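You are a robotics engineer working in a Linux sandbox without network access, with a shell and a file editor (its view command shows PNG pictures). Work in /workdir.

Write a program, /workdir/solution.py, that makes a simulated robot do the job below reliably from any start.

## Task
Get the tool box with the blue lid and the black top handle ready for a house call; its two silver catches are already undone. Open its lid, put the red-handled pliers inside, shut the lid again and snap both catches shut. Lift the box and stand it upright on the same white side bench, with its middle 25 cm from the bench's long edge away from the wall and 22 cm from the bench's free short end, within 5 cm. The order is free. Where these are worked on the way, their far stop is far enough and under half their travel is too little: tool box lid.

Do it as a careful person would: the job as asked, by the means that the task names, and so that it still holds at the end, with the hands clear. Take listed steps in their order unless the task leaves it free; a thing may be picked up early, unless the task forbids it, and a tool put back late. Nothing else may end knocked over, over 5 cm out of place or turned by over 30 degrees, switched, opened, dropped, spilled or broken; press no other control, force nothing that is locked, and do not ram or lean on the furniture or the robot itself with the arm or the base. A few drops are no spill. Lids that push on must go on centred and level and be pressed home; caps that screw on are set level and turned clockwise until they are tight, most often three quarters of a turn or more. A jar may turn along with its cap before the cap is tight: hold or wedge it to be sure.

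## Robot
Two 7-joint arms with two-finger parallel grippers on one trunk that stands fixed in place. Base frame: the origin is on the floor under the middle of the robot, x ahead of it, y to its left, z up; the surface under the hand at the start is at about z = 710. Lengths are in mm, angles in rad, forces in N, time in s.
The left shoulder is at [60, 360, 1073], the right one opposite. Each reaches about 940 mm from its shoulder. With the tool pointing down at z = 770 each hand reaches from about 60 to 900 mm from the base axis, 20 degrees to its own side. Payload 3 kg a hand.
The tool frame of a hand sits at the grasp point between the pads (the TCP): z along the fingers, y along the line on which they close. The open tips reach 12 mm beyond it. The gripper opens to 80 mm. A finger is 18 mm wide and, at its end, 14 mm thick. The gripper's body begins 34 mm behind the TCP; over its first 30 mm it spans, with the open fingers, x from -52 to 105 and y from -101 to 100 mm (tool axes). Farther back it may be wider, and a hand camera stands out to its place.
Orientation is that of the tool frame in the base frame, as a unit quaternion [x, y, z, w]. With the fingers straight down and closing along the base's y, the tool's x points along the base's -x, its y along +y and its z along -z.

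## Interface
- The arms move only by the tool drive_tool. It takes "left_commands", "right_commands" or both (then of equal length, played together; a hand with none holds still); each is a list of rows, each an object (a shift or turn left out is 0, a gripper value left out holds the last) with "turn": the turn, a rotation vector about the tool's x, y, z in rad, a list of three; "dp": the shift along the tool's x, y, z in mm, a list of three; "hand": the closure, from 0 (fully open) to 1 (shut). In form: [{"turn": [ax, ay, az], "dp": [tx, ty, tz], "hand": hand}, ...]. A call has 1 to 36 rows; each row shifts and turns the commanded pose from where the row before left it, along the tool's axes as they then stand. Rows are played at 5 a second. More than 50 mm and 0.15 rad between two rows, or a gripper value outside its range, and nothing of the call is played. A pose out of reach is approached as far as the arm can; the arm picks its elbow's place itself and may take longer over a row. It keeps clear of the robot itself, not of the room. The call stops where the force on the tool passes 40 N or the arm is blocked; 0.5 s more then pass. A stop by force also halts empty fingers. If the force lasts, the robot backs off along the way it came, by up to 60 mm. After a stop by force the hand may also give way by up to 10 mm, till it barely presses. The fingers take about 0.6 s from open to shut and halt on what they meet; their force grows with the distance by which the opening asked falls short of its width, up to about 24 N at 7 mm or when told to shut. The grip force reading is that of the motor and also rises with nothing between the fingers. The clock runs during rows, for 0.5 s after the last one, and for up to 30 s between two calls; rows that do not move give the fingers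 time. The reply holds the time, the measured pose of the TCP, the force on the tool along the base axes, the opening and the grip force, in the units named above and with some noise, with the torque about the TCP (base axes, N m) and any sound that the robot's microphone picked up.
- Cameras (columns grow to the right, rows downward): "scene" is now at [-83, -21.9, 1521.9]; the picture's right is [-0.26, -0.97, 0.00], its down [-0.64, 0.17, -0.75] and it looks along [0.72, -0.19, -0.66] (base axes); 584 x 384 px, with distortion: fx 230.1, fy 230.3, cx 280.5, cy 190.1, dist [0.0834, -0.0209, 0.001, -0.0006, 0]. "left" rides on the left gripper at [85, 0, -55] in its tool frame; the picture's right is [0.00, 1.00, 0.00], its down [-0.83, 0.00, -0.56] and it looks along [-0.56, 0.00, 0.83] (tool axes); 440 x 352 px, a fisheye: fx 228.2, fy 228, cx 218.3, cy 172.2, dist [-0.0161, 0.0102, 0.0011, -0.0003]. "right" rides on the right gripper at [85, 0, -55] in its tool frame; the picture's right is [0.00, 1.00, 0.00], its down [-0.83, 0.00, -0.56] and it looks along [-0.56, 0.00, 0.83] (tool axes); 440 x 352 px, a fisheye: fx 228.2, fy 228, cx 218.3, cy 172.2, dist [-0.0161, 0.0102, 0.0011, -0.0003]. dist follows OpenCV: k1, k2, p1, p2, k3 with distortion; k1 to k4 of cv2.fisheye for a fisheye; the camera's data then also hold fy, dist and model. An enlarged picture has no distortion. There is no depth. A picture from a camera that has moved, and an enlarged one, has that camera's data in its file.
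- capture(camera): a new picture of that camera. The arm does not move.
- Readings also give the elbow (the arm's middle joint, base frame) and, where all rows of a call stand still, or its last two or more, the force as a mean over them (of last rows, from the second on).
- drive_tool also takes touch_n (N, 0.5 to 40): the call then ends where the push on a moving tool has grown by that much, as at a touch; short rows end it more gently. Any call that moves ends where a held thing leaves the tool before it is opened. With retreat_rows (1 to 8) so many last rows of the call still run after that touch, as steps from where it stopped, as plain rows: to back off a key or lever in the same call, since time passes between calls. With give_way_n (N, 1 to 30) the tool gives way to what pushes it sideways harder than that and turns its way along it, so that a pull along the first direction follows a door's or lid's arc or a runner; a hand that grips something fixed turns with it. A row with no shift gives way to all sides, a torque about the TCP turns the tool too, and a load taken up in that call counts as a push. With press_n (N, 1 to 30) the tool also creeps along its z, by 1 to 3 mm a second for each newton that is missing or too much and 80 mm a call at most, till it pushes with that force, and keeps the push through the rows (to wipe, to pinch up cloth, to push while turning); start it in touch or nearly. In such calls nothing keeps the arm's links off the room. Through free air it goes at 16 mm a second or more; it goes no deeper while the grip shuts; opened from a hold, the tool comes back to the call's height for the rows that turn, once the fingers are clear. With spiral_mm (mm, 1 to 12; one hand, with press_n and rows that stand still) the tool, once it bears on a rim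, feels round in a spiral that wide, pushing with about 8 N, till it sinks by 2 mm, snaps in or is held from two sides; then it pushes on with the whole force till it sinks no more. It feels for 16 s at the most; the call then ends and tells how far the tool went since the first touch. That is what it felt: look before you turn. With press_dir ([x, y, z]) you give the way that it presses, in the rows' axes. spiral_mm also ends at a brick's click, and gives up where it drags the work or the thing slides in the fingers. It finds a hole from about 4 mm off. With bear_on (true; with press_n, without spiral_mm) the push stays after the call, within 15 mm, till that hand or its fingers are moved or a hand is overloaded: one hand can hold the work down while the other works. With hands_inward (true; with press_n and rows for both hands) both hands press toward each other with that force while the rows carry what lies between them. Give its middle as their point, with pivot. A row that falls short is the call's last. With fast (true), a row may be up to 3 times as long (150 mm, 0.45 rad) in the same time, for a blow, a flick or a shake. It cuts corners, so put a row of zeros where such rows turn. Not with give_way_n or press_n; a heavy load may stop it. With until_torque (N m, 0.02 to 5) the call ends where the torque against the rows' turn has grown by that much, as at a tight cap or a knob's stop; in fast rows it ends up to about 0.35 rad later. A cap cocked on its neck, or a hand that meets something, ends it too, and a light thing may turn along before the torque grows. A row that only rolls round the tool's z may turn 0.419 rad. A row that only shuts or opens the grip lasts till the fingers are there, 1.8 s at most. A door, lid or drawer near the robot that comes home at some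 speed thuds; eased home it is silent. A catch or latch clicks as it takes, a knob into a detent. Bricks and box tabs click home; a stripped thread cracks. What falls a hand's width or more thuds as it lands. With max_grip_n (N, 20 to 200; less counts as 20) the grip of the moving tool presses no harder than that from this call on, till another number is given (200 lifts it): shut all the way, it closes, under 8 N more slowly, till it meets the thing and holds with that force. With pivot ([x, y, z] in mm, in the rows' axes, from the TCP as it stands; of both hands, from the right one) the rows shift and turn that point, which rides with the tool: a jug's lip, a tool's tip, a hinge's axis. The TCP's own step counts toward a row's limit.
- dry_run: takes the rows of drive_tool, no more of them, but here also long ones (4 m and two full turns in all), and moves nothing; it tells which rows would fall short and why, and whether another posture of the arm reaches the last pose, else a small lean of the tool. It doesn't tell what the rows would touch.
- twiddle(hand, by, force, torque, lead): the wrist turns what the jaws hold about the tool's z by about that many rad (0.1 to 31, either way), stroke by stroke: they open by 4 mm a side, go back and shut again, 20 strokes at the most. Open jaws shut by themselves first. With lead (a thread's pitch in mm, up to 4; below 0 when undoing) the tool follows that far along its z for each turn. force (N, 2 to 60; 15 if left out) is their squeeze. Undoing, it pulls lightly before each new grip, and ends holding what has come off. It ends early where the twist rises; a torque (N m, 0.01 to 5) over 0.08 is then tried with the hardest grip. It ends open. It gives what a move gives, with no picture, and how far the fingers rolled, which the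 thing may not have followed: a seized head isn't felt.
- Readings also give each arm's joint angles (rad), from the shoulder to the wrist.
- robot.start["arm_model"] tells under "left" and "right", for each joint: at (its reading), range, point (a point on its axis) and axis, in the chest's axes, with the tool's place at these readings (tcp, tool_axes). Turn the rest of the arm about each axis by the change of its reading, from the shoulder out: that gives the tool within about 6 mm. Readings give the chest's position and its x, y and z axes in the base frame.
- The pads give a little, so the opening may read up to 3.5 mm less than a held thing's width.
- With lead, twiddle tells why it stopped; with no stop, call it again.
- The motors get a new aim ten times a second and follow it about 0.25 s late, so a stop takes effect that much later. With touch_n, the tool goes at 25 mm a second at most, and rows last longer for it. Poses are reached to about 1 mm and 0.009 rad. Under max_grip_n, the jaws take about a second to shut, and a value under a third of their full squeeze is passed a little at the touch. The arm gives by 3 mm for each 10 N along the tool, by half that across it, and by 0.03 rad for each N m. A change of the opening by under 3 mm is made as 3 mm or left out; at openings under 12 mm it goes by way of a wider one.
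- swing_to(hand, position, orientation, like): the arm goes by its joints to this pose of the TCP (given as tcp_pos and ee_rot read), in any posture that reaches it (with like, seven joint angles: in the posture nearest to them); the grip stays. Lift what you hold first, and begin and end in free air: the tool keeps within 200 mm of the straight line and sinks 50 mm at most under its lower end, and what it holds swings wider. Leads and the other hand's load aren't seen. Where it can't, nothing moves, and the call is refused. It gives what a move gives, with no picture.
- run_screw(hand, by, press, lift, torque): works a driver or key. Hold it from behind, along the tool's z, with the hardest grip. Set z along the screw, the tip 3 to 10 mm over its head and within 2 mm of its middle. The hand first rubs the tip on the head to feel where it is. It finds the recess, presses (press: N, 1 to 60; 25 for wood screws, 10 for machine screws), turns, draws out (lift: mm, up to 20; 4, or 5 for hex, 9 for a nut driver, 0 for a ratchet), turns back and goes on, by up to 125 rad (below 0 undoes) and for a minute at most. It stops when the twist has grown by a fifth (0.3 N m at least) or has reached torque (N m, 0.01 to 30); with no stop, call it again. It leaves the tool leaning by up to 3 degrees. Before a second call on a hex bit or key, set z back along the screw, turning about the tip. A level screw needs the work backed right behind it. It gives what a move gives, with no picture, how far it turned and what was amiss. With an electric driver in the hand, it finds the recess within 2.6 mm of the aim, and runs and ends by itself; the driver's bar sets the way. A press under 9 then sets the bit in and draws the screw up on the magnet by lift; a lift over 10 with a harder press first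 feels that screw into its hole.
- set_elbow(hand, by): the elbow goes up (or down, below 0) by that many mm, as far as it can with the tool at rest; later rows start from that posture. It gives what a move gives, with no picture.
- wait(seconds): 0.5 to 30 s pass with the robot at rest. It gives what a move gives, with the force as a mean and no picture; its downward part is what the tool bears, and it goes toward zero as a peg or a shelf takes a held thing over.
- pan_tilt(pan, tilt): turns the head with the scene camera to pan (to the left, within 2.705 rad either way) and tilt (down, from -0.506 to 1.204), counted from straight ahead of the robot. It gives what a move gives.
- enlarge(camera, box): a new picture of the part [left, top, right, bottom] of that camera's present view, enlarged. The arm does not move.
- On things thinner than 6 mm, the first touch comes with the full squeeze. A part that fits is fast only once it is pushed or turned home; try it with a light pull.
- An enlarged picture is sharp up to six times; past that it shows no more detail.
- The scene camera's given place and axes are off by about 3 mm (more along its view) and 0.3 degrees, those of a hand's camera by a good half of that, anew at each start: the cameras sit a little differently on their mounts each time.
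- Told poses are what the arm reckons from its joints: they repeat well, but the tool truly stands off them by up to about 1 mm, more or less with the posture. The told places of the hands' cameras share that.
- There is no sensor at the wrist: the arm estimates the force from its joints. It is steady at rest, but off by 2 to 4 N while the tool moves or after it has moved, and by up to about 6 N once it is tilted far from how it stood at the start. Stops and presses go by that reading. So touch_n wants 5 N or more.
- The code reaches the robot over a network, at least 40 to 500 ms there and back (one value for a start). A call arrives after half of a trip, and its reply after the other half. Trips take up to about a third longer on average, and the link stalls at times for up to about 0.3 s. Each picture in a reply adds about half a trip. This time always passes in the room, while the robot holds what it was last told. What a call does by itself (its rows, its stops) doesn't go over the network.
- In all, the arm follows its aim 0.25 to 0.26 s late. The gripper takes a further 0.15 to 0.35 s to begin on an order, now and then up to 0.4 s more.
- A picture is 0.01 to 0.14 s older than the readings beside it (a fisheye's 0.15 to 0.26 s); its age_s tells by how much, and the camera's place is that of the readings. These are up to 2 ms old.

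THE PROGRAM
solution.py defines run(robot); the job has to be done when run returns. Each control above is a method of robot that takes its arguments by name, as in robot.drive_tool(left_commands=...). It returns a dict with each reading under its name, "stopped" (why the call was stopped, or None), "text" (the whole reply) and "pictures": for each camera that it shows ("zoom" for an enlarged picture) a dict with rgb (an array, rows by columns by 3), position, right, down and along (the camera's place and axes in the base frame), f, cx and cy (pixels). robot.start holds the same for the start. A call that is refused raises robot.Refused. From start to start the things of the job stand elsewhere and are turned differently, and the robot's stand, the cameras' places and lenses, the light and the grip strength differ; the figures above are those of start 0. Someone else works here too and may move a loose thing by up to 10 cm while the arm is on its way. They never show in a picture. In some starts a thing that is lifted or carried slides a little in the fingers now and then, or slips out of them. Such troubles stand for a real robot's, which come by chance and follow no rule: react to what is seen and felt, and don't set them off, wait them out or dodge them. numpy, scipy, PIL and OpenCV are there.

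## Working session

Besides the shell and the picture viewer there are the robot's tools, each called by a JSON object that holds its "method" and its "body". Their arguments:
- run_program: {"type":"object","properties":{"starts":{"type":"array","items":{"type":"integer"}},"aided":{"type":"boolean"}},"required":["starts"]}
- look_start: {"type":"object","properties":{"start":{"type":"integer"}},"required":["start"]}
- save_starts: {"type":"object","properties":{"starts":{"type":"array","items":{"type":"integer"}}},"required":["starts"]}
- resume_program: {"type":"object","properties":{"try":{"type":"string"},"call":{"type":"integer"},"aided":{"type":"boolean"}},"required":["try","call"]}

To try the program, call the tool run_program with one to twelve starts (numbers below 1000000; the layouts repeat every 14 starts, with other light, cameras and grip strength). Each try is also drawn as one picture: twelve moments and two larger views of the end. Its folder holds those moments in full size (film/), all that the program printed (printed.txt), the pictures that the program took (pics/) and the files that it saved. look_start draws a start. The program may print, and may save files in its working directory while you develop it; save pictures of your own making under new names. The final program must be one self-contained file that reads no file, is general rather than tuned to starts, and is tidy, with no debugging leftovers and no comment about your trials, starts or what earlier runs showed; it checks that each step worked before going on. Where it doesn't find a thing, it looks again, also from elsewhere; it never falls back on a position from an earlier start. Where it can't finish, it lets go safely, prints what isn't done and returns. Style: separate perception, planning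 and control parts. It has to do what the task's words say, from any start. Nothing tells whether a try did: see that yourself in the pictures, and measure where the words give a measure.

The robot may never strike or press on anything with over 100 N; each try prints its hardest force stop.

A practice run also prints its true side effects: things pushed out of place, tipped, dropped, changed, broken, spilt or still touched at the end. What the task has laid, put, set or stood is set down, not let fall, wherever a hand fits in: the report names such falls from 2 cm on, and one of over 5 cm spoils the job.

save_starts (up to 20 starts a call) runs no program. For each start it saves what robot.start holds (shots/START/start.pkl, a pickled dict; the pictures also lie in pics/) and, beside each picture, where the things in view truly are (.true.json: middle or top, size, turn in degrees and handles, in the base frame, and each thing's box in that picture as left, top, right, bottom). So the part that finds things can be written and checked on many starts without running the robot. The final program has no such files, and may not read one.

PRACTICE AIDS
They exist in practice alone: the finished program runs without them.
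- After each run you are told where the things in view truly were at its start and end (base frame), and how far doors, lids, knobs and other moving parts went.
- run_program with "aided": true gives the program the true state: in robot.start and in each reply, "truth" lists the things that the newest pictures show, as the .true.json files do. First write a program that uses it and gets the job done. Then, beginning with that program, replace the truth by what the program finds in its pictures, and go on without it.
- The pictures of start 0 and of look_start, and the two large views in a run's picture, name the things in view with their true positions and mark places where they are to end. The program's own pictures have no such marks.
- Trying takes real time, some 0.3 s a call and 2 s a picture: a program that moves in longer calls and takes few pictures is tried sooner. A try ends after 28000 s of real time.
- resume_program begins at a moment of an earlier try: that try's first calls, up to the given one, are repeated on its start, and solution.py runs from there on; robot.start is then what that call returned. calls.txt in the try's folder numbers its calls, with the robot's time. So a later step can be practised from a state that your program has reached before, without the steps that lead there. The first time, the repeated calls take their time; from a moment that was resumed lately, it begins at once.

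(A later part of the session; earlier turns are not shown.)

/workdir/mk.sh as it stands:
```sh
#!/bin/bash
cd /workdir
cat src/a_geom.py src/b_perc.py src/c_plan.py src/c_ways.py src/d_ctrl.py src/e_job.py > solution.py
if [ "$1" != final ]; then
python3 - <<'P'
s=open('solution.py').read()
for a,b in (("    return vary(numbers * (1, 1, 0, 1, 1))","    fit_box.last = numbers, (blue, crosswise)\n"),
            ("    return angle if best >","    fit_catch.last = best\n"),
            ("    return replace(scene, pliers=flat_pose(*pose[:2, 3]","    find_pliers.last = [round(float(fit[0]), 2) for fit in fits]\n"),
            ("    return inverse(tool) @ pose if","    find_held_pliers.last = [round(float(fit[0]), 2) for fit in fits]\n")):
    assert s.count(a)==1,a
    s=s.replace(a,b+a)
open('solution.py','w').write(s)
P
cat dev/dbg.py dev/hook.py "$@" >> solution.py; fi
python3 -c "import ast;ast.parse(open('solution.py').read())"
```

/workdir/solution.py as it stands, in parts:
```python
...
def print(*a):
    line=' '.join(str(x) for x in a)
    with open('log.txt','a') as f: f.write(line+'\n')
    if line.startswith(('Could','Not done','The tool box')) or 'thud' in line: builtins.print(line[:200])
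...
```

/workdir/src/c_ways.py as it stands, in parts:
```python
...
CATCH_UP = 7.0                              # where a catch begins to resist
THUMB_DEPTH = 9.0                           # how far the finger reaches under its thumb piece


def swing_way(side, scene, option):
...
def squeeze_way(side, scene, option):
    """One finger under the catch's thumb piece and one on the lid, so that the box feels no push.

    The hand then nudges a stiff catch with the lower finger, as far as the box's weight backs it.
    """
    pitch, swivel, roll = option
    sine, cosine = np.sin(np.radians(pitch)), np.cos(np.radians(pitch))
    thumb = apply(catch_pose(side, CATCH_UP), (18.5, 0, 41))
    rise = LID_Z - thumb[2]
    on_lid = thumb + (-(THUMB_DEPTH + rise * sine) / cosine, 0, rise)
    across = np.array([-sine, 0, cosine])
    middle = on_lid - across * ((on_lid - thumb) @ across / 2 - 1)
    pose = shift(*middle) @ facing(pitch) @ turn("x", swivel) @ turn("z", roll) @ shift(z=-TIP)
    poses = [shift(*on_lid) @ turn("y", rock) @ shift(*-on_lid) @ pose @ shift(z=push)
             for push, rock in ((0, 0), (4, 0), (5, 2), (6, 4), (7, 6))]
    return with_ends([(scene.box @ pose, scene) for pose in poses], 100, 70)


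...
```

{"method": "run_program", "body": {"starts": [124,126,128,130,131], "aided": true}}

```text
start 124: the program ran to its end; ended at 108 s after 56 calls; force stops 0; side effects: none; picture: runs/042_start124/film.png
truly, at the start (base frame, mm): tool box lid middle [818.0, 25.0, 874.0], turned to -0.0 degrees (shut 0.0, open 105.0); pliers middle [352.0, -116.0, 718.0], turned 114.0 degrees; tool box middle [817.0, 26.0, 771.0], turned -121.0 degrees; left tool box catch middle [766.0, 187.0, 796.0], turned to 90.0 degrees (shut 0.0, open 90.0); right tool box catch middle [651.0, -5.0, 796.0], turned to 90.0 degrees (shut 0.0, open 90.0); white side bench top [566.0, -71.0, 710.0], turned -135.0 degrees
truly, at the end (base frame, mm): tool box lid middle [822.0, 25.0, 874.0], turned to -0.0 degrees (shut 0.0, open 105.0); pliers middle [352.0, -116.0, 718.0], turned 114.0 degrees; tool box middle [822.0, 26.0, 771.0], turned -121.0 degrees; left tool box catch middle [787.0, 176.0, 828.0], turned to 0.0 degrees (shut 0.0, open 90.0); right tool box catch middle [673.0, -17.0, 828.0], turned to 0.0 degrees (shut 0.0, open 90.0); white side bench top [566.0, -71.0, 710.0], turned -135.0 degrees; portable television middle [795.0, -324.0, 835.0], turned -135.0 degrees
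truly, parts that move: tool box lid turns from 0 (shut) to 105 (open) degrees: -0 at the start, -0 to -0 on the way, -0 at the end; left tool box catch turns from 0 (shut) to 90 (open) degrees: 90 at the start, -0 to 90 on the way, 0 at the end; right tool box catch turns from 0 (shut) to 90 (open) degrees: 90 at the start, 0 to 90 on the way, 0 at the end
Could: nudge gap 56.8 gf 19.5 force [-3.5 -0.1 -3.3] clicks 1
Could: nudge gap 54.5 gf 18.3 force [-5.   3.1 -5.4] clicks 1
Could: nudge gap 53.5 gf 19.2 force [-4.3  3.5 -6.1] clicks 2
Could clicks 2

start 126: the program ran to its end; ended at 127 s after 70 calls; force stops 0; side effects: none; picture: runs/042_start126/film.png
truly, at the start (base frame, mm): tool box lid middle [670.0, 80.0, 874.0], turned to -0.0 degrees (shut 0.0, open 105.0); pliers middle [594.0, -231.0, 718.0], turned 126.0 degrees; tool box middle [669.0, 80.0, 771.0], turned -133.0 degrees; left tool box catch middle [651.0, 249.0, 796.0], turned to 90.0 degrees (shut 0.0, open 90.0); right tool box catch middle [500.0, 84.0, 796.0], turned to 90.0 degrees (shut 0.0, open 90.0); portable television middle [830.0, -288.0, 835.0], turned -135.0 degrees
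truly, at the end (base frame, mm): tool box lid middle [679.0, 75.0, 874.0], turned to -0.0 degrees (shut 0.0, open 105.0); pliers middle [594.0, -231.0, 718.0], turned 126.0 degrees; tool box middle [678.0, 76.0, 771.0], turned -132.0 degrees; left tool box catch middle [675.0, 230.0, 828.0], turned to 0.0 degrees (shut 0.0, open 90.0); right tool box catch middle [522.0, 66.0, 828.0], turned to 5.2 degrees (shut 0.0, open 90.0)
truly, parts that move: tool box lid turns from 0 (shut) to 105 (open) degrees: -0 at the start, -0 to -0 on the way, -0 at the end; left tool box catch turns from 0 (shut) to 90 (open) degrees: 90 at the start, 0 to 90 on the way, 0 at the end; right tool box catch turns from 0 (shut) to 90 (open) degrees: 90 at the start, 3.2 to 90 on the way, 5.2 at the end
Could: nudge gap 56.6 gf 19.5 force [-1.3 -0.8 -7.1] clicks 0
Could: nudge gap 54.6 gf 17.8 force [-1.2 -3.8 -7.6] clicks 0
Could: nudge gap 53.6 gf 18.0 force [ -2.3  -3.6 -11.1] clicks 1
Could: nudge gap 56.2 gf 19.2 force [-1.3  5.4 -3.1] clicks 1
Could: nudge gap 55.4 gf 17.0 force [-2.4  5.4 -4.2] clicks 1
Could: nudge gap 54.2 gf 16.9 force [-3.9  5.2 -4.9] clicks 1
Could: nudge gap 53.0 gf 17.7 force [-1.2  2.7 -6.8] clicks 1
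Could not 1 the catch did not snap
Could clicks 1

start 128: the program ran to its end; ended at 110 s after 54 calls; force stops 0; side effects: none; picture: runs/042_start128/film.png
truly, at the start (base frame, mm): tool box lid middle [699.0, 102.0, 874.0], turned to -0.0 degrees (shut 0.0, open 105.0); pliers middle [390.0, -222.0, 718.0], turned 75.0 degrees; tool box middle [698.0, 102.0, 771.0], turned -45.0 degrees; left tool box catch middle [529.0, 92.0, 796.0], turned to 90.0 degrees (shut 0.0, open 90.0); right tool box catch middle [687.0, -67.0, 796.0], turned to 90.0 degrees (shut 0.0, open 90.0); white side bench top [566.0, -71.0, 710.0], turned -135.0 degrees
truly, at the end (base frame, mm): tool box lid middle [702.0, 104.0, 874.0], turned to -0.0 degrees (shut 0.0, open 105.0); pliers middle [390.0, -222.0, 718.0], turned 75.0 degrees; tool box middle [702.0, 104.0, 771.0], turned -46.0 degrees; left tool box catch middle [547.0, 109.0, 828.0], turned to 0.0 degrees (shut 0.0, open 90.0); right tool box catch middle [704.0, -51.0, 828.0], turned to 0.0 degrees (shut 0.0, open 90.0); white side bench top [566.0, -71.0, 710.0], turned -135.0 degrees; portable television middle [795.0, -324.0, 835.0], turned -135.0 degrees; small black monitor middle [925.0, -352.0, 910.0], turned -135.0 degrees
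truly, parts that move: tool box lid turns from 0 (shut) to 105 (open) degrees: -0 at the start, -0 to -0 on the way, -0 at the end; left tool box catch turns from 0 (shut) to 90 (open) degrees: 90 at the start, 0 to 90 on the way, 0 at the end; right tool box catch turns from 0 (shut) to 90 (open) degrees: 90 at the start, -0 to 90 on the way, 0 at the end
Could: nudge gap 56.4 gf 19.0 force [ 1.9 -0.3 -4.3] clicks 0
Could: nudge gap 54.1 gf 18.7 force [-1.8  3.1 -4.8] clicks 0
Could: nudge gap 53.0 gf 17.4 force [ 0.9  6.8 -7.9] clicks 1
Could clicks 2

start 130: the program ran to its end; ended at 120 s after 67 calls; force stops 0; side effects: none; picture: runs/042_start130/film.png
truly, at the start (base frame, mm): tool box lid middle [736.0, 58.0, 874.0], turned to -0.0 degrees (shut 0.0, open 105.0); pliers middle [515.0, -53.0, 718.0], turned -6.0 degrees; tool box middle [736.0, 57.0, 771.0], turned -58.0 degrees; left tool box catch middle [569.0, 85.0, 796.0], turned to 90.0 degrees (shut 0.0, open 90.0); right tool box catch middle [687.0, -105.0, 796.0], turned to 90.0 degrees (shut 0.0, open 90.0); white side bench top [566.0, -71.0, 710.0], turned -135.0 degrees
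truly, at the end (base frame, mm): tool box lid middle [743.0, 58.0, 874.0], turned to -0.0 degrees (shut 0.0, open 105.0); pliers middle [515.0, -53.0, 718.0], turned -6.0 degrees; tool box middle [743.0, 57.0, 771.0], turned -59.0 degrees; left tool box catch middle [592.0, 97.0, 828.0], turned to 5.1 degrees (shut 0.0, open 90.0); right tool box catch middle [710.0, -94.0, 828.0], turned to 0.0 degrees (shut 0.0, open 90.0); white side bench top [566.0, -71.0, 710.0], turned -135.0 degrees; portable television middle [795.0, -324.0, 835.0], turned -135.0 degrees; small black monitor middle [925.0, -352.0, 910.0], turned -135.0 degrees; brown power board middle [820.0, -502.0, 751.0], turned -129.0 degrees
truly, parts that move: tool box lid turns from 0 (shut) to 105 (open) degrees: -0 at the start, -0 to -0 on the way, -0 at the end; left tool box catch turns from 0 (shut) to 90 (open) degrees: 90 at the start, 3.4 to 90 on the way, 5.1 at the end; right tool box catch turns from 0 (shut) to 90 (open) degrees: 90 at the start, 0 to 90 on the way, 0 at the end
Could: nudge gap 56.8 gf 18.8 force [ 1.9 -1.9 -4. ] clicks 0
Could: nudge gap 55.8 gf 18.6 force [ 3.1 -1.9 -5.7] clicks 0
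Could: nudge gap 54.7 gf 18.0 force [ 3.7  1.  -8. ] clicks 0
Could: nudge gap 54.1 gf 17.9 force [ 3.8  1.3 -7.6] clicks 0
Could not -1 the catch did not snap
Could: nudge gap 55.4 gf 17.7 force [ 3.4  2.4 -7.6] clicks 1
Could clicks 1

start 131: the program ran to its end; ended at 112 s after 59 calls; force stops 0; side effects: none; picture: runs/042_start131/film.png
truly, at the start (base frame, mm): tool box lid middle [686.0, 225.0, 874.0], turned to -0.0 degrees (shut 0.0, open 105.0); pliers middle [609.0, -180.0, 718.0], turned -161.0 degrees; tool box middle [686.0, 225.0, 771.0], turned -122.0 degrees; left tool box catch middle [638.0, 387.0, 796.0], turned to 90.0 degrees (shut 0.0, open 90.0); right tool box catch middle [519.0, 198.0, 796.0], turned to 90.0 degrees (shut 0.0, open 90.0); white side bench top [566.0, 0.0, 710.0], turned -135.0 degrees
truly, at the end (base frame, mm): tool box lid middle [690.0, 226.0, 874.0], turned to -0.0 degrees (shut 0.0, open 105.0); pliers middle [609.0, -180.0, 718.0], turned -161.0 degrees; tool box middle [689.0, 227.0, 771.0], turned -122.0 degrees; left tool box catch middle [659.0, 378.0, 828.0], turned to 0.0 degrees (shut 0.0, open 90.0); right tool box catch middle [540.0, 188.0, 828.0], turned to 0.0 degrees (shut 0.0, open 90.0); white side bench top [566.0, 0.0, 710.0], turned -135.0 degrees
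truly, parts that move: tool box lid turns from 0 (shut) to 105 (open) degrees: -0 at the start, -0 to -0 on the way, -0 at the end; left tool box catch turns from 0 (shut) to 90 (open) degrees: 90 at the start, -0 to 90 on the way, 0 at the end; right tool box catch turns from 0 (shut) to 90 (open) degrees: 90 at the start, -0 to 90 on the way, 0 at the end
Could: nudge gap 59.6 gf 16.3 force [-0.6 -0.9 -7.5] clicks 1
Could: nudge gap 57.7 gf 18.3 force [ 1.4 -0.1 -9.2] clicks 1
Could: nudge gap 56.2 gf 14.8 force [ 1.2  1.1 -9.8] clicks 1
Could: nudge gap 54.8 gf 16.5 force [  0.6   4.3 -10.7] clicks 2
Could clicks 2
```

```bash
cd /workdir && python3 - <<'P'
s=open('src/c_ways.py').read()
s=s.replace('''             for push, rock in ((0, 0), (4, 0), (5, 2), (6, 4), (7, 6))]
''','''             for push, rock in ((0, 0), *NUDGES)]
''')
s=s.replace('''THUMB_DEPTH = 9.0                           # how far the finger reaches under its thumb piece
''','''THUMB_DEPTH = 9.0                           # how far the finger reaches under its thumb piece
NUDGES = ((4, 0), (5, 2), (6, 4), (7, 6))   # mm along the tool, and degrees about the finger on the lid
''')
s=s.replace("    The hand then nudges a stiff catch with the lower finger, as far as the box's weight backs it.","    The nudges that follow are for a stiff catch: they add as much as the box's weight can back.")
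open('src/c_ways.py','w').write(s)
P
./mk.sh; cat tmp/t7.py; time python3 tmp/t7.py 2>&1 | tail -30
```

```text
exec(open('/workdir/dev/lib.py').read())
P=Planner(start(0))
def f(p): return 'NONE' if p is None else f"{p.hand[0]}{p.cost:.1f}{str(p.option).replace(' ','')}"
for i in [int(a) for a in sys.argv[1:]] or range(14):
    t0=time.time(); s=true_scene(i); o=with_lid_open(P,s); c=replace(o,lid=0); up=replace(c,catches=(7,7)); pull=distance(s.box,o.box)
    st=P.choose(stow_way,o,STOW_OPTIONS); x=''
    if st is None or st.cost>4:
        p=P.choose(shift_way,s,shift_options(P,o))
        x='shift NONE' if p is None else f'shift {p.hand[0]}{p.cost:.1f} {apply(inverse(s.bench),p.option[0][:3,3])[:2]} {heading(inverse(s.pliers)@p.option[0]):.0f} {p.option[1:]} -> '+f(P.choose(stow_way,replace(o,pliers=p.option[0]),STOW_OPTIONS))
    print(i,f'pull {pull:.0f}',f(P.choose(partial(pulling_way,pull+6),s,PULL_OPTIONS)) if pull else '','open',f(P.choose(opening_way,c,LID_OPTIONS)),f(P.choose(shutting_way,o,LID_OPTIONS)),'| stow',f(st),x,'pl',apply(inverse(s.bench),s.pliers[:3,3])[:2],f'{time.time()-t0:.0f}s')
    print('     ',[f(P.choose(partial(swing_way,d),c,SWING_OPTIONS)) for d in SIDES],[f(P.choose(partial(squeeze_way,d),up,SQUEEZE_OPTIONS)) for d in SIDES],f(P.choose(partial(carry_way,0),up,CARRY_OPTIONS)),flush=True)
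0 pull 0  open l1.0((45,45),0,150) l0.3((45,65),0,150) | stow NONE shift r0.3 [290. 100.] -0 (0, 24.0, 180) -> r2.3(0,180,'early') pl [329.3 149.9] 19s
      ['l0.5(50,0,130)', 'r0.7(40,180,80)'] ['l0.4(33,0,-90)', 'r0.6(33,0,-90)'] l0.2(True,0,90)
1 pull 110 r0.7(12,-20,90) open l1.0((25,30),180,150) l0.8((25,30),180,150) | stow l1.6(-35,180,'none')  pl [ 77.1 322.2] 11s
      ['l0.4(40,180,130)', 'r0.4(50,0,130)'] ['l0.4(33,0,90)', 'r0.3(33,0,90)'] l0.3(True,12,90)
2 pull 0  open l0.7((55,80),180,150) l0.5((45,65),180,150) | stow l1.5(0,180,'none')  pl [174.9  67.7] 10s
      ['l0.4(40,180,130)', 'r0.6(50,0,130)'] ['l0.4(33,0,90)', 'r0.4(33,0,90)'] l0.1(True,0,90)
3 pull 70 l0.8(12,20,-90) open r0.8((45,45),180,150) r0.7((25,30),180,150) | stow l1.7(0,0,'none')  pl [ 72.3 109.1] 11s
      ['l0.4(50,0,130)', 'r0.4(40,180,130)'] ['l0.4(33,0,-90)', 'r0.4(33,0,90)'] r0.2(True,0,-90)
4 pull 0  open l0.5((45,45),180,150) l0.6((45,45),180,150) | stow l1.7(0,0,'none')  pl [149.4 284.2] 10s
      ['r0.5(62,0,130)', 'r0.5(62,0,130)'] ['l0.4(33,0,90)', 'l0.4(33,0,90)'] l0.2(True,0,90)
5 pull 0  open l1.0((55,80),0,90) l0.2((45,65),0,150) | stow r3.5(70,0,'early')  pl [363.2 197.5] 9s
      ['l0.5(50,0,130)', 'r1.4(50,180,80)'] ['l0.4(33,0,-90)', 'r0.9(33,-35,90)'] l0.2(True,0,90)
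6 pull 20 l0.8(12,20,-90) open r0.8((45,45),180,150) r0.7((25,30),180,150) | stow l1.9(0,0,'none')  pl [161.2  68.2] 13s
      ['l0.4(50,0,130)', 'r0.4(40,180,130)'] ['l0.4(33,0,-90)', 'r0.5(33,0,90)'] r0.4(True,0,-90)
7 pull 0  open l0.8((45,45),0,150) l0.8((45,45),0,150) | stow NONE shift r0.5 [110. 100.] -45 (0, 0, 180) -> l1.8(35,180,'none') pl [ 63.8 170.1] 14s
      ['l0.5(50,0,130)', 'r0.4(40,180,130)'] ['l0.4(33,0,-90)', 'r0.5(33,0,90)'] l0.3(True,0,90)
8 pull 40 r0.7(12,-20,90) open l0.9((25,30),180,150) l1.0((25,30),180,150) | stow NONE shift l0.3 [110. 260.] 0 (0, 38, 180) -> l1.6(-35,180,'none') pl [ 77.2 396.9] 14s
      ['r0.5(62,0,130)', 'r0.4(50,0,130)'] ['l0.3(33,0,90)', 'r0.4(33,0,90)'] l0.3(True,12,90)
9 pull 0  open l0.5((45,45),0,150) l0.3((45,45),0,150) | stow r1.8(70,180,'none')  pl [228.   99.9] 9s
      ['l0.5(50,0,130)', 'l0.5(62,0,130)'] ['l0.3(33,0,-90)', 'l0.4(33,0,-90)'] l0.3(True,0,90)
10 pull 10 r0.7(12,-20,90) open l1.1((25,30),180,150) l1.2((25,30),180,150) | stow l1.7(-35,0,'none')  pl [ 66.1 148.9] 12s
      ['r0.5(62,0,130)', 'r0.4(50,0,130)'] ['l0.3(33,0,90)', 'r0.4(33,0,90)'] l0.3(True,12,90)
11 pull 90 l0.8(12,0,90) open l1.0((25,30),180,150) l1.2((25,30),180,150) | stow NONE shift l0.2 [200. 260.] -0 (0, 24.0, 180) -> l1.7(-35,0,'none') pl [198.6 415.5] 15s
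      ['r0.5(62,0,130)', 'r0.4(50,0,130)'] ['l0.3(33,0,90)', 'r0.4(33,0,90)'] l0.3(True,12,90)
12 pull 70 l0.8(12,20,-90) open l1.4((45,45),0,150) l1.6((45,45),0,150) | stow l1.7(0,0,'none')  pl [ 75.5 111.1] 13s
      ['l0.5(50,0,130)', 'r0.4(40,180,130)'] ['l0.6(33,0,-90)', 'r0.4(33,0,90)'] l0.4(True,0,90)
13 pull 0  open l0.7((45,45),180,150) l0.7((45,45),180,150) | stow l1.7(0,180,'none')  pl [227.4 119.4] 11s
      ['r0.5(62,0,130)', 'r0.4(50,0,130)'] ['l0.4(33,0,90)', 'r0.3(33,0,90)'] l0.2(True,0,90)
real	3m7.165s
user	3m0.571s
sys	0m1.006s
```

```bash
cd /workdir && cat src/b_perc.py
```

```text
# ------------------------------------------------------------------------------------------------
# Perception
# ------------------------------------------------------------------------------------------------
def blueness(rgb):
    return (rgb[..., 2] - rgb[..., 0]) / (rgb.sum(axis=-1) + 30)


def redness(rgb):
    red, green, blue = np.moveaxis(rgb, -1, 0)
    return (red - green - np.maximum(green - blue, 0)) / (red + green + blue + 30)


BLUE, RED = 0.075, 0.18


def white_balance(picture):
    """Gains that take a camera's colour cast out of the walls and other pale things."""
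    rgb = picture["rgb"].reshape(-1, 3).astype(float)
    pale = np.median(rgb[(rgb.min(axis=1) > np.median(rgb.min(axis=1))) & (rgb.max(axis=1) < 250)], axis=0)
    return pale.mean() / pale


def sample(image, pixels):
    return map_coordinates(image, [pixels[..., 1], pixels[..., 0]], order=1, mode="nearest")


class View:
    """A picture with its camera, and the blocks of the robot that stand in front of the things."""

    def __init__(self, camera, picture, gains):
        self.camera = camera
        self.rgb = (picture["rgb"] * gains).astype(np.float32)
        self.red = redness(cv2.GaussianBlur(self.rgb, (0, 0), 0.7))
        self.size = np.array(self.rgb.shape[1::-1])
        self.origin = np.array(picture["position"], float)
        self.axes = np.array([picture[axis] for axis in ("right", "down", "along")], float)
        self.focal = np.array([picture["f"], picture.get("fy", picture["f"])], float)
        self.centre = np.array([picture["cx"], picture["cy"]]) - 0.5        # pixels count from their middles
        self.fisheye = picture.get("model") == "fisheye"
        self.dist = np.array(picture.get("dist", np.zeros(5)), float)
        self.screens = []

    def project(self, points):
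        x, y, z = np.moveaxis((points - self.origin) @ self.axes.T, -1, 0)
        if self.fisheye:
            radius = np.hypot(x, y) + 1e-9
            angle = np.minimum(np.arctan2(radius, z), 1.6)
            scale = angle * np.polyval([*self.dist[::-1], 1], angle ** 2) / radius
            x, y = x * scale, y * scale
        else:
            z = np.maximum(z, np.hypot(x, y) / 2 + 1e-9)
            x, y = x / z, y / z
            k1, k2, p1, p2, k3 = self.dist
            r2 = x * x + y * y
            scale = np.polyval([k3, k2, k1, 1], r2) + 2 * p1 * y + 2 * p2 * x
            x, y = x * scale + p2 * r2, y * scale + p1 * r2
        return np.stack([x, y], axis=-1) * self.focal + self.centre

    def rays(self, pixels):
        flat = ((pixels - self.centre) / self.focal).reshape(-1, 2)
        if self.fisheye:
            angle = radius = np.linalg.norm(flat, axis=1) + 1e-9
            for _ in range(6):
                angle = radius / np.polyval([*self.dist[::-1], 1], np.minimum(angle, 1.6) ** 2)
            rays = np.column_stack([flat * (np.sin(angle) / radius)[:, None], np.cos(angle)])
        else:
            flat = cv2.undistortPoints(flat[:, None], np.eye(3), self.dist)[:, 0]
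            rays = np.column_stack([flat, np.ones(len(flat))])
        rays = rays @ self.axes
        return (rays / np.linalg.norm(rays, axis=1, keepdims=True)).reshape(*pixels.shape[:-1], 3)

    def on_level(self, pixels, height):
        """Where the pixels' rays meet a level plane that high over the bench."""
        rays = self.rays(pixels)
        return self.origin + rays * (BENCH_Z + height - self.origin[2]) / np.minimum(rays[..., 2:], -1e-3)

    def shows(self, pixels, border=3):
        inside = ((pixels > border) & (pixels < self.size - 1 - border)).all(axis=-1)
        if self.fisheye:
            inside &= np.linalg.norm(pixels - self.centre, axis=-1) < 0.555 * self.size[0] - border
        return inside

    def colours(self, pixels):
        return np.stack([sample(self.rgb[..., i], pixels) for i in range(3)], axis=-1)

    def first_hits(self, rays, blocks):
        """For each ray, the index of the first block that it meets, or -1, and the distance."""
        index, depth = np.full(rays.shape[:-1], -1), np.full(rays.shape[:-1], np.inf)
        for i, (pose, half) in enumerate(blocks):
            eye, way = (self.origin - pose[:3, 3]) @ pose[:3, :3], rays @ pose[:3, :3] + 1e-12
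            low, high = (-half - eye) / way, (half - eye) / way
            enter, leave = np.minimum(low, high).max(axis=-1), np.maximum(low, high).min(axis=-1)
            hit = (0 < enter) & (enter < leave) & (enter < depth)
            index[hit], depth[hit] = i, enter[hit]
        return index, depth

    def frame_round(self, points):
        """The part of the picture to enlarge so that it holds the points."""
        pixels = self.project(points)
        low, high = pixels.min(axis=0), pixels.max(axis=0)
        half = self.size / 2 * np.clip(((high - low + 20) / self.size).max(), 1 / 6, 1)
        middle = np.clip((low + high) / 2, half, self.size - half)
        return [int(value) for value in (*(middle - half), *(middle + half))]


def hand_screens(tool, gap):
    """A hand's body and fingers, as its own camera has them in view."""
    return [block(tool, (-30, -105, -100), (26, 105, -33))] + [
        block(tool, (-12, side * (gap / 2 - 1), low), (12, side * (gap / 2 + width), high))
        for side in SIDES for low, high, width in ((-34, -6, 29), (-6, TIP + 2, 20))]


def mount_error(view, tool, gap):
    """How far a hand's camera sits from its told place, in the tool's axes, as its fingers show it."""
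    seam = np.vstack([np.linspace((9, 9, -4), (9, 9, 7), 14), np.linspace((7, 8.2, -6), (-7, 8.2, -6), 14)])
    off_pad = np.repeat([(0, 1, 0), (0, 0, -1)], 14, axis=0)
    error = np.zeros(3)
    for step in (1.0, 0.3, 0.1):
        errors = error + step * np.array(list(itertools.product(range(-5, 6), repeat=3)))
        contrast = 0
        for side, sign in itertools.product(SIDES, repeat=2):
            points = (seam + (0, gap / 2, 0) + sign * max(step, 0.5) * off_pad) * (1, side, 1)
            colours = view.colours(view.project(apply(tool, points - errors[:, None])))
            contrast = contrast + sign * np.sqrt(colours.sum(axis=-1)).mean(axis=1)
        error = errors[np.argmax(contrast - 0.03 * np.sum(errors ** 2, axis=1))]
    return error


def softened(misses, scale):
    """Residuals for a least-squares fit in which the misses far over the scale count little."""
    return np.sign(misses) * np.sqrt(np.log1p((misses / scale) ** 2)) * scale


def corners(part):
    pose, half = part
    return apply(pose, half * np.array(list(itertools.product(SIDES, repeat=3))))


def blobs(mask, smallest):
    """The connected parts of a mask as arrays of pixels, the largest first."""
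    count, labels, stats, _ = cv2.connectedComponentsWithStats(mask.astype(np.uint8))
    order = sorted(range(1, count), key=lambda i: -stats[i, cv2.CC_STAT_AREA])
    return [np.argwhere(labels == i)[:, ::-1] for i in order if stats[i, cv2.CC_STAT_AREA] >= smallest]


# ---- The bench
def top_view(view, frame, xs, ys):
    """The points of a grid in a frame's plane, indexed by x and y, and their colours."""
    points = apply(frame, np.stack(np.meshgrid(xs, ys, [0.0], indexing="ij"), axis=-1)[:, :, 0])
    pixels = view.project(points)
    return points, view.colours(pixels) * view.shows(pixels)[..., None]


def paleness(rgb):
    """High on the bench top, low on the brown floor and on dark things."""
    return np.maximum(rgb[..., 1] - 2.5 * np.maximum(rgb[..., 0] - rgb[..., 1], 0), 0)


def find_bench(view, box):
    """The bench's frame, from the pale square corner that has the box within it; or None."""
    step, length = 4.0, 90
    grid = np.arange(-1000, 400, step)
    reach = int(BENCH_DEPTH / step)

    def best_corner(angle):
        frame = flat_pose(*box[:2, 3], angle)
        pale = paleness(top_view(view, raised(frame, -BENCH_SLAB / 2), grid, grid)[1])
        pale = np.minimum(pale / (np.percentile(pale[170:330, 170:330], 85) + 1), 0.8)
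        edges = []
        for image in (pale, pale.T):
            step_up = np.zeros_like(image)
            step_up[2:-2] = image[3:-1] + image[4:] - image[1:-3] - image[:-4]
            sums = np.cumsum(step_up, axis=1)
            edges.append(np.maximum(np.roll(sums, -length, axis=1) - sums, 0) / (2 * length))
        score = np.sqrt(edges[0] * edges[1].T)[:240, 240 - reach + 15:240]
        i, j = np.unravel_index(score.argmax(), score.shape)
        return score[i, j], angle, frame @ shift(grid[i], grid[j + 240 - reach + 15])

    outward = np.degrees(np.arctan2(box[1, 3], box[0, 3]))
    best = max((best_corner(outward + angle) for angle in range(-120, 30, 3)), key=lambda found: found[0])
    best = max((best_corner(best[1] + angle) for angle in np.arange(-2.5, 2.6, 0.5)), key=lambda found: found[0])
    return best[2] if best[0] > 0.25 else None


def find_free_length(view, scene):
    """How far from its short end the bench is bare of dark things other than the box."""
    xs, ys = np.arange(30, 900, 3.0), np.arange(40, BENCH_DEPTH - 40, 3.0)
    points, colours = top_view(view, scene.bench, xs, ys)
    shade = [(pose, half + 12) for _, (pose, half) in box_parts(scene)]
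    seen = view.first_hits(points - view.origin, shade)[0] < 0
    bright = colours.max(axis=-1)
    dark = seen & (bright < 0.42 * np.median(bright[:100][seen[:100]])) & (redness(colours) < RED / 2)
    dark = cv2.morphologyEx(dark.astype(np.uint8), cv2.MORPH_OPEN, np.ones((14, 5), np.uint8))
    rows = np.flatnonzero(dark.any(axis=1))
    return xs[rows[0]] if len(rows) else xs[-1]


# ---- The box
def guess_box(view, scene, lids, headings):
    """The scene with that box and lid angle for which the lid best covers a blue patch; or None."""
    blue = cv2.morphologyEx((blueness(cv2.blur(view.rgb, (3, 3))) > BLUE).astype(np.uint8),
                            cv2.MORPH_CLOSE, np.ones((5, 5), np.uint8))
    best, least = None, 0.3
    for patch in blobs(blue, 300)[:4]:
        hull = cv2.convexHull(patch.astype(np.float32))[:, 0]
        for lid, angle in itertools.product(lids, headings):
            part = block(turn("z", angle) @ lid_pose(lid), (-HALF_DEPTH, -HALF_LENGTH, RIM_Z),
                         (HALF_DEPTH, HALF_LENGTH, LID_Z))
            aim = view.on_level((hull.min(axis=0) + hull.max(axis=0)) / 2, part[0][2, 3])
            place = aim - part[0][:3, 3]
            for _ in range(3):
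                outline = cv2.convexHull(view.project(corners(part) + place).astype(np.float32))[:, 0]
                place += aim - view.on_level((outline.min(axis=0) + outline.max(axis=0)) / 2, part[0][2, 3])
            common = cv2.intersectConvexConvex(hull, outline)[0]
            misfit = 1 - common / (cv2.contourArea(hull) + cv2.contourArea(outline) - common)
            if misfit < least and np.hypot(*place[:2]) < 1300:
                best, least = replace(scene, box=flat_pose(*place[:2], angle), lid=lid), misfit
    return best


Outline = namedtuple("Outline", "part place normal length lengthwise inner outer")


def outline_samples(view, scene, colours):
    """Points on the box's edges where one of the colours is seen to end.

    Gives each point's part and its place on that part; in the picture, its normal, pointing out of
    the colour, and its share of the edge's length; whether the edge runs along the box; and the
    colours on its inner and its outer side.
    """
    parts = box_parts(scene)
    owner, local, onward = [], [], []
    for i, (_, (_, half)) in enumerate(parts):
        for axis, (a, b) in itertools.product(range(3), itertools.product(SIDES, repeat=2)):
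            spacing = 7.0 if half[axis] > 30 else 2.5
            count = int(2 * half[axis] / spacing)
            for along in (np.arange(count) + 0.5) / max(count, 1) * 2 - 1:
                owner.append(i)
                local.append(half * np.roll((along, a, b), axis))
                onward.append(spacing * np.eye(3)[axis])
    owner, local, onward = np.array(owner), np.array(local), np.array(onward)
    points = part_points(parts, owner, local)
    pixels = view.project(points)
    tangent = view.project(part_points(parts, owner, local + onward)) - pixels
    length = np.linalg.norm(tangent, axis=1) + 1e-9
    normal = tangent[:, ::-1] * (1, -1) / length[:, None]
    names = np.array([name for name, _ in parts] + ["robot"] * len(view.screens) + ["room"])
    blocks = [part for _, part in parts] + view.screens
    across = pixels[:, None] + normal[:, None] * np.array([-2.5, -0.4, 0.4, 2.5])[:, None]
    seen = names[view.first_hits(view.rays(across), blocks)[0]]
    depth = view.first_hits(points - view.origin, [(pose, half - 0.2) for pose, half in blocks])[1]
    good = ((depth > 1) & view.shows(pixels, 5) & (seen != "robot").all(axis=1)
            & (seen[:, 0] == seen[:, 1]) & (seen[:, 1] != seen[:, 2]) & (seen[:, 2] == seen[:, 3])
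            & np.isin(names[owner], colours))
    rank = {"blue": 0, "silver": 1, "dark": 2, "room": 3, "robot": 4}
    flip = np.array([rank[a] > rank[b] for a, b in seen[:, 1:3]])
    normal[flip], seen[flip] = -normal[flip], seen[flip, ::-1]
    return Outline(*(field[good] for field in (owner, local, normal, length, onward[:, 1] > 0, *seen.T[1:3])))


def part_points(parts, owner, local):
    poses = np.array([pose for _, (pose, _) in parts])[owner]
    return np.einsum("nij,nj->ni", poses[:, :3, :3], local) + poses[:, :3, 3]


def find_edges(view, pixels, outline, reach):
    """Where, along its normal, each expected edge lies, and which ones were found."""
    steps = np.arange(-reach - 2, reach + 2.1, 0.5)
    line = pixels[:, None] + outline.normal[:, None] * steps[:, None]
    beside = outline.normal[:, None, ::-1] * (1, -1)
    rgb = sum(view.colours(line + beside * offset) for offset in (-1, 0, 1)) / 3
    inside, outside = rgb[:, :-8], rgb[:, 8:]
    slope = np.linalg.norm(rgb[:, 5:-3] - rgb[:, 3:-5], axis=-1)
    ratio = (outside.sum(axis=-1) + 15) / (inside.sum(axis=-1) + 15)
    fits = np.select(
        [kind[:, None] for kind in (outline.inner == "blue", outline.inner == "dark", outline.outer == "dark")],
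        [(blueness(inside) > BLUE) & (blueness(outside) < 0.6 * blueness(inside)),
         (ratio > 1.4) & (blueness(inside) < BLUE), ratio < 0.8], False)
    fits &= view.shows(line[:, 4:-4])
    steps = steps[4:-4]
    best = np.argmax(fits * np.sqrt(slope) / (1 + (steps / reach) ** 2), axis=1)
    rows = np.arange(len(best))
    before, peak, after = (slope[rows, np.clip(best + i, 0, len(steps) - 1)] for i in (-1, 0, 1))
    fine = np.clip(0.25 * (after - before) / np.maximum(2 * peak - before - after, 1e-6), -0.5, 0.5)
    return pixels + outline.normal * (steps[best] + fine)[:, None], fits[rows, best]


def fit_outline(view, vary, scales, colours, reaches):
    """Fits the scene that vary() makes of some numbers, each about its scale, to the picture.

    Gives the numbers, the outline and which of its points were found where they should be.
    """
    def placed(numbers):
        return view.project(part_points(box_parts(vary(numbers)), outline.part, outline.place))

    def misses(numbers):
        return np.sum((placed(numbers) - edges) * outline.normal, axis=1)

    def residuals(numbers):
        soft = softened(misses(numbers)[found], max(reach / 5, 0.7))
        return np.r_[soft * np.sqrt(60 / len(found)), numbers / scales]

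    numbers = np.zeros(len(scales))
    for reach in reaches:
        outline = outline_samples(view, vary(numbers), colours)
        if len(outline.part) < 15:
            return numbers, outline, np.zeros(len(outline.part), bool)
        edges, found = find_edges(view, placed(numbers), outline, reach)
        numbers = least_squares(residuals, numbers, x_scale=scales, max_nfev=15).x
    return numbers, outline, found & (np.abs(misses(numbers)) < 2)


def share(outline, hits, among):
    """The part of the length of some edges that was found."""
    return (outline.length * hits)[among].sum() / max(outline.length[among].sum(), 25)


def fit_box(view, scene):
    """The scene with the box and, if it is open, its lid as the picture has them; or None."""
    def vary(numbers):
        x, y, z, angle, lid = numbers
        return replace(scene, box=scene.box @ shift(x, y, z) @ turn("z", angle),
                       lid=scene.lid and scene.lid + lid)

    numbers, outline, hits = fit_outline(view, vary, np.array([15, 15, 2, 4, 10]), ("blue", "dark"), (24, 12, 5, 3))
    blue, crosswise = share(outline, hits, outline.inner == "blue"), share(outline, hits, ~outline.lengthwise)
    return vary(numbers * (1, 1, 0, 1, 1)) if blue > 0.55 and crosswise > 0.42 and abs(numbers[2]) < 8 else None


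def front_contrast(view, box):
    """How much brighter the places of the open catches are than the side of the box beside them."""
    def brightness(y):
        spots = [(x, side * y + aside, 87) for x in (114, 120) for side in SIDES for aside in (-8, 0, 8)]
        return view.colours(view.project(apply(box, spots))).mean()
    return brightness(CATCH_PIVOT[1]) / (min(brightness(CATCH_PIVOT[1] + step) for step in (-50, 50)) + 5)


def fit_box_either_way(view, scene):
    """Like fit_box, for a shut box of which it isn't known which side has the catches."""
    x, y, _ = apply(inverse(scene.box), view.origin)
    if abs(x) < abs(y) / 4:                 # neither long side can be seen from here
        return None
    near = scene.box if x > 0 else scene.box @ turn("z", 180)
    facing_us = fit_box(view, replace(scene, box=near))
    if facing_us and front_contrast(view, facing_us.box) > 1.3:
        return facing_us
    return fit_box(view, replace(scene, box=near @ turn("z", 180)))


def fit_catch(view, scene, side):
    """The angle at which a catch is seen, or None; where the view leaves doubt, the angle expected."""
    def quality(angle):
        guess = scene.with_catch(side, angle)
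        outline = outline_samples(view, guess, ("silver",))
        points = part_points(box_parts(guess), outline.part, outline.place)
        pixels = view.project(points)
        edges, found = find_edges(view, pixels, outline, 4)
        own = side * apply(inverse(scene.box), points)[:, 1] > 0
        hits = found / (1 + np.sum((edges - pixels) ** 2, axis=1) / 9)
        return share(outline, hits, own & ((outline.inner == "blue") | (outline.outer == "dark")))

    best, angle = max((quality(angle) - abs(angle - scene.catch(side)) / 600, angle)
                      for angle in (*range(0, 15), *range(15, 91, 3)))
    return angle if best > 0.4 else None


# ---- The pliers
def red_mask(view, allowed):
    """The red patches that allowed() takes, from their pixels."""
    mask = np.zeros(view.rgb.shape[:2], np.uint8)
    for patch in blobs(view.red > RED, 12):
        if allowed(patch):
            mask[patch[:, 1], patch[:, 0]] = 1
    return mask


def edge_rays(view, mask, fades_to):
    """Rays along the edge of a red mask, where the redness falls that low and the hand is not in the way."""
    rows, columns = np.argwhere(mask[:, 1:] != mask[:, :-1]), np.argwhere(mask[1:] != mask[:-1])
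    pixels = np.vstack([rows[:, ::-1] + (0.5, 0), columns[:, ::-1] + (0, 0.5)])
    sharp = sample(cv2.erode(view.red, np.ones((5, 5))), pixels) < fades_to
    pixels = pixels[sharp & view.shows(pixels)][::1 + len(pixels) // 400]
    rays = view.rays(pixels) if len(pixels) else np.empty((0, 3))
    return rays[view.first_hits(rays, view.screens)[0] < 0]


def fit_handles(view, rays, vary, scales):
    """Fits the pliers' pose and spread that vary() makes of some numbers to rays that graze the handles.

    Gives how well they fit, from 0 to 1, the pose and the spread.
    """
    def centres(numbers):
        pose, spread = vary(numbers)
        return apply(pose, handle_centres(spread))

    def misses(numbers):
        sights = centres(numbers) - view.origin
        squared = np.sum(sights ** 2, axis=1) - (rays @ sights.T) ** 2
        return (np.sqrt(np.maximum(squared, 0)) - PLIERS_HANDLES[:, 3]).min(axis=1)

    def residuals(numbers, scale):
        return np.r_[softened(misses(numbers), scale) * np.sqrt(60 / len(rays)), numbers / scales]

    numbers = np.zeros(len(scales))
    if len(rays) < 30:
        return 0.0, *vary(numbers)
    for scale in (3.0, 1.0):
        numbers = least_squares(residuals, numbers, x_scale=scales / 10, max_nfev=25, args=(scale,)).x
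    pixels = view.project(centres(numbers))
    seen = view.shows(pixels) & (view.first_hits(centres(numbers) - view.origin, view.screens)[1] > 1)
    covered = np.sum(sample(view.red, pixels[seen]) > RED / 3) / max(seen.sum(), 15)
    return covered * np.mean(1 / (1 + (misses(numbers) / 2) ** 2)), *vary(numbers)


def red_spots(view, scene):
    """Places on the free part of the bench that are red, the largest first."""
    xs, ys = np.arange(8, scene.free_length - 10, 3.0), np.arange(8, BENCH_DEPTH - 8, 3.0)
    points, colours = top_view(view, raised(scene.bench, 8), xs, ys)
    red = cv2.morphologyEx((redness(colours) > RED / 2).astype(np.uint8), cv2.MORPH_CLOSE, np.ones((13, 13)))
    return [points[patch[:, 1], patch[:, 0]].mean(axis=0) for patch in blobs(red, 25)]


def guess_pliers(view, mask):
    """For each of many headings, how well handles can cover the mask, with their pose and spread."""
    middle = view.on_level(np.argwhere(mask)[::5, ::-1].astype(float), 8).mean(axis=0)
    nudges = np.array(list(itertools.product(range(-24, 25, 3), range(-24, 25, 3), [0])))
    depth = np.sqrt(cv2.distanceTransform(mask, cv2.DIST_L2, 3))
    for angle, spread in itertools.product(range(0, 360, 6), (0, 8, 16, 24)):
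        pose = flat_pose(*middle[:2], angle) @ shift(-36)
        pixels = view.project(apply(pose, handle_centres(spread)[::7]) + nudges[:, None])
        cover = sample(depth, pixels).mean(axis=1)
        yield cover.max(), shift(*nudges[cover.argmax()]) @ pose, spread


def find_pliers(view, scene, spot, within):
    """The scene with the pliers as they are seen to lie on the bench near a spot; or None."""
    def lies_near(patch):
        places = view.on_level(patch.astype(float), 8)
        extent = np.ptp(places, axis=0).max()
        return np.linalg.norm(places.mean(axis=0)[:2] - spot[:2]) < within and 15 < extent < 150

    def vary(pose, spread, numbers):
        return pose @ shift(*numbers[:3]) @ turn("z", numbers[3]), spread + numbers[4]

    mask = red_mask(view, lies_near)
    if mask.sum() < 60:
        return None
    guesses = sorted(guess_pliers(view, mask), key=lambda guess: -guess[0])
    reversed_guess = next(guess for guess in guesses if guess[1][:3, 0] @ guesses[0][1][:3, 0] < 0)
    fits = [fit_handles(view, edge_rays(view, mask, RED), partial(vary, pose, spread), np.array([30, 30, 1, 20, 10]))
            for _, pose, spread in (guesses[0], reversed_guess)]
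    quality, pose, spread = max(fits, key=lambda fit: fit[0])
    return replace(scene, pliers=flat_pose(*pose[:2, 3], heading(pose)), spread=spread) if quality > 0.65 else None


def find_held_pliers(view, tool, load):
    """The pliers' pose in the tool's frame, starting from how they were taken; or None."""
    def vary(sag, numbers):
        x, y, z, droop, swivel = numbers
        return tool @ shift(x, y, z + 8) @ turn("y", droop + sag) @ turn("z", swivel) @ shift(z=-8) @ load, 0.0

    rays = edge_rays(view, red_mask(view, lambda patch: len(patch) > 250), RED / 3)     # not along highlights
    fits = [fit_handles(view, rays, partial(vary, sag), np.array([10, 2, 2, 15, 3])) for sag in (0, -20, -40)]
    quality, pose, _ = max(fits, key=lambda fit: fit[0])
    return inverse(tool) @ pose if quality > 0.5 else None


def pliers_in_box(view, scene):
    """Where along the open box red handles are seen within its walls; or None."""
    xs, ys = np.arange(-HALF_DEPTH + 8, HALF_DEPTH - 7, 3.0), np.arange(-HALF_LENGTH + 8, HALF_LENGTH - 7, 3.0)
    points, colours = top_view(view, raised(scene.box, FLOOR_Z + 8), xs, ys)
    seen = view.first_hits(points - view.origin, box_blocks(scene) + view.screens)[1] > 1
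    red = np.argwhere(seen & (redness(colours) > RED))
    return ys[red[:, 1]].mean() if len(red) > 33 else None


class Eyes:
    """Takes pictures and brings the scene up to date with them."""

    def __init__(self, control, start):
        self.control, self.head = control, start["head pan, tilt"]
        self.gains = {camera: white_balance(picture) for camera, picture in start["pictures"].items()}
        self.mounts = {hand: mount_error(View(hand, start["pictures"][hand], self.gains[hand]),
                                         control.tool(hand), control.gap(hand)) for hand in HANDS}

    def view(self, camera, frame=None):
        view = View(camera, self.control.picture(camera, frame), self.gains[camera])
        if camera in HANDS:
            tool = self.control.tool(camera)
            view.origin += tool[:3, :3] @ self.mounts[camera]
            view.screens = hand_screens(tool, self.control.gap(camera))
        return view

    def head_views(self):
        """Views from the head, turned one way after another."""
        for pan, tilt in ((0, 0), (0.35, 0.1), (-0.35, 0.1)):
            self.control.turn_head(self.head[0] + pan, self.head[1] + tilt)
            yield self.view("scene")

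    def wide_views(self):
        """Views from the head, and then from the hands."""
        return itertools.chain(self.head_views(), map(self.view, HANDS))

    def enlarged(self, view, blocks):
        return self.view(view.camera, view.frame_round(np.vstack([corners(part) for part in blocks])))

    def shut_box(self):
        """A scene with nothing but the shut box."""
        for view in self.wide_views():
            guessed = guess_box(view, NOWHERE, [0], range(0, 180, 5))
            found = guessed and fit_box_either_way(self.enlarged(view, box_blocks(guessed)), guessed)
            if found:
                return found
        raise Failed("the tool box was not found")

    def bench_under_box(self, scene):
        for view in self.head_views():
            bench = find_bench(view, scene.box)
            if bench is not None:
                scene = replace(scene, bench=bench)
                return replace(scene, free_length=find_free_length(view, scene))
        raise Failed("the bench was not found")

    def box_from_afar(self, scene):
        for view in self.wide_views():
            guessed = guess_box(view, scene, (0, 70, 85, LID_OPEN), heading(scene.box) + np.arange(-60, 61, 5))
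            found = guessed and fit_box(self.enlarged(view, box_blocks(guessed)), guessed)
            if found:
                return found
        raise Failed("the tool box was not found")

    def pliers_from_afar(self, scene):
        for view in self.wide_views():
            for spot in red_spots(view, scene)[:3]:
                close = self.enlarged(view, [block(shift(*spot), (-90, -90, -5), (90, 90, 5))])
                found = find_pliers(close, scene, spot, 80)
                if found:
                    return found
        return None

    def box_from_hand(self, hand, scene):
        found = fit_box(self.view(hand), scene)
        if not found:
            raise Failed("the tool box is not as expected")
        return found

    def catch_from_hand(self, side, hand, scene):
        view = self.view(hand)
        found = fit_box(view, scene)
        angle = found and fit_catch(view, found, side)
        if angle is None:
            raise Failed("the catch is not where expected")
        return found.with_catch(side, CATCH_OPEN if angle > 75 else angle)

    def held_pliers(self, hand, load):
        """Where the held pliers are in the tool's frame; as they were taken, if that can't be seen."""
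        seen = find_held_pliers(self.view(hand), self.control.tool(hand), load)
        return load if seen is None else seen

    def pliers_from_hand(self, hand, scene):
        found = find_pliers(self.view(hand), scene, scene.pliers[:3, 3], 220)
        if not found:
            raise Failed("the pliers are not where they were")
        return found
```

```bash
cd /workdir && ./mk.sh final && python3 - <<'P'
import ast,re,collections
s=open('solution.py').read(); t=ast.parse(s)
words=collections.Counter(re.findall(r'[A-Za-z_][A-Za-z_0-9]*',s))
names=set()
for n in ast.walk(t):
    if isinstance(n,(ast.FunctionDef,ast.ClassDef)): names.add(n.name)
    if isinstance(n,ast.Name) and isinstance(n.ctx,ast.Store): names.add(n.id)
    if isinstance(n,ast.alias): names.add(n.asname or n.name)
    if isinstance(n,ast.Attribute) and isinstance(n.ctx,ast.Store): names.add(n.attr)
    if isinstance(n,ast.arg): names.add(n.arg)
print('once:',[n for n in names if words[n]<2])
for f in ast.walk(t):
    if isinstance(f,ast.FunctionDef):
        st={n.id for n in ast.walk(f) if isinstance(n,ast.Name) and isinstance(n.ctx,ast.Store)}|{a.arg for a in f.args.args}
        ld={n.id for n in ast.walk(f) if isinstance(n,ast.Name) and isinstance(n.ctx,ast.Load)}
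        u=st-ld-{'_','self'}
        if u: print(f.name,u)
print(max(map(len,s.split('\n'))), len(s.split('\n')))
P
grep -n "truth\|pickle\|open(" solution.py
```

```text
once: ['run']
117 1593
1060:def with_lid_open(planner, scene):
1499:        opened = with_lid_open(self.planner, self.scene)
```

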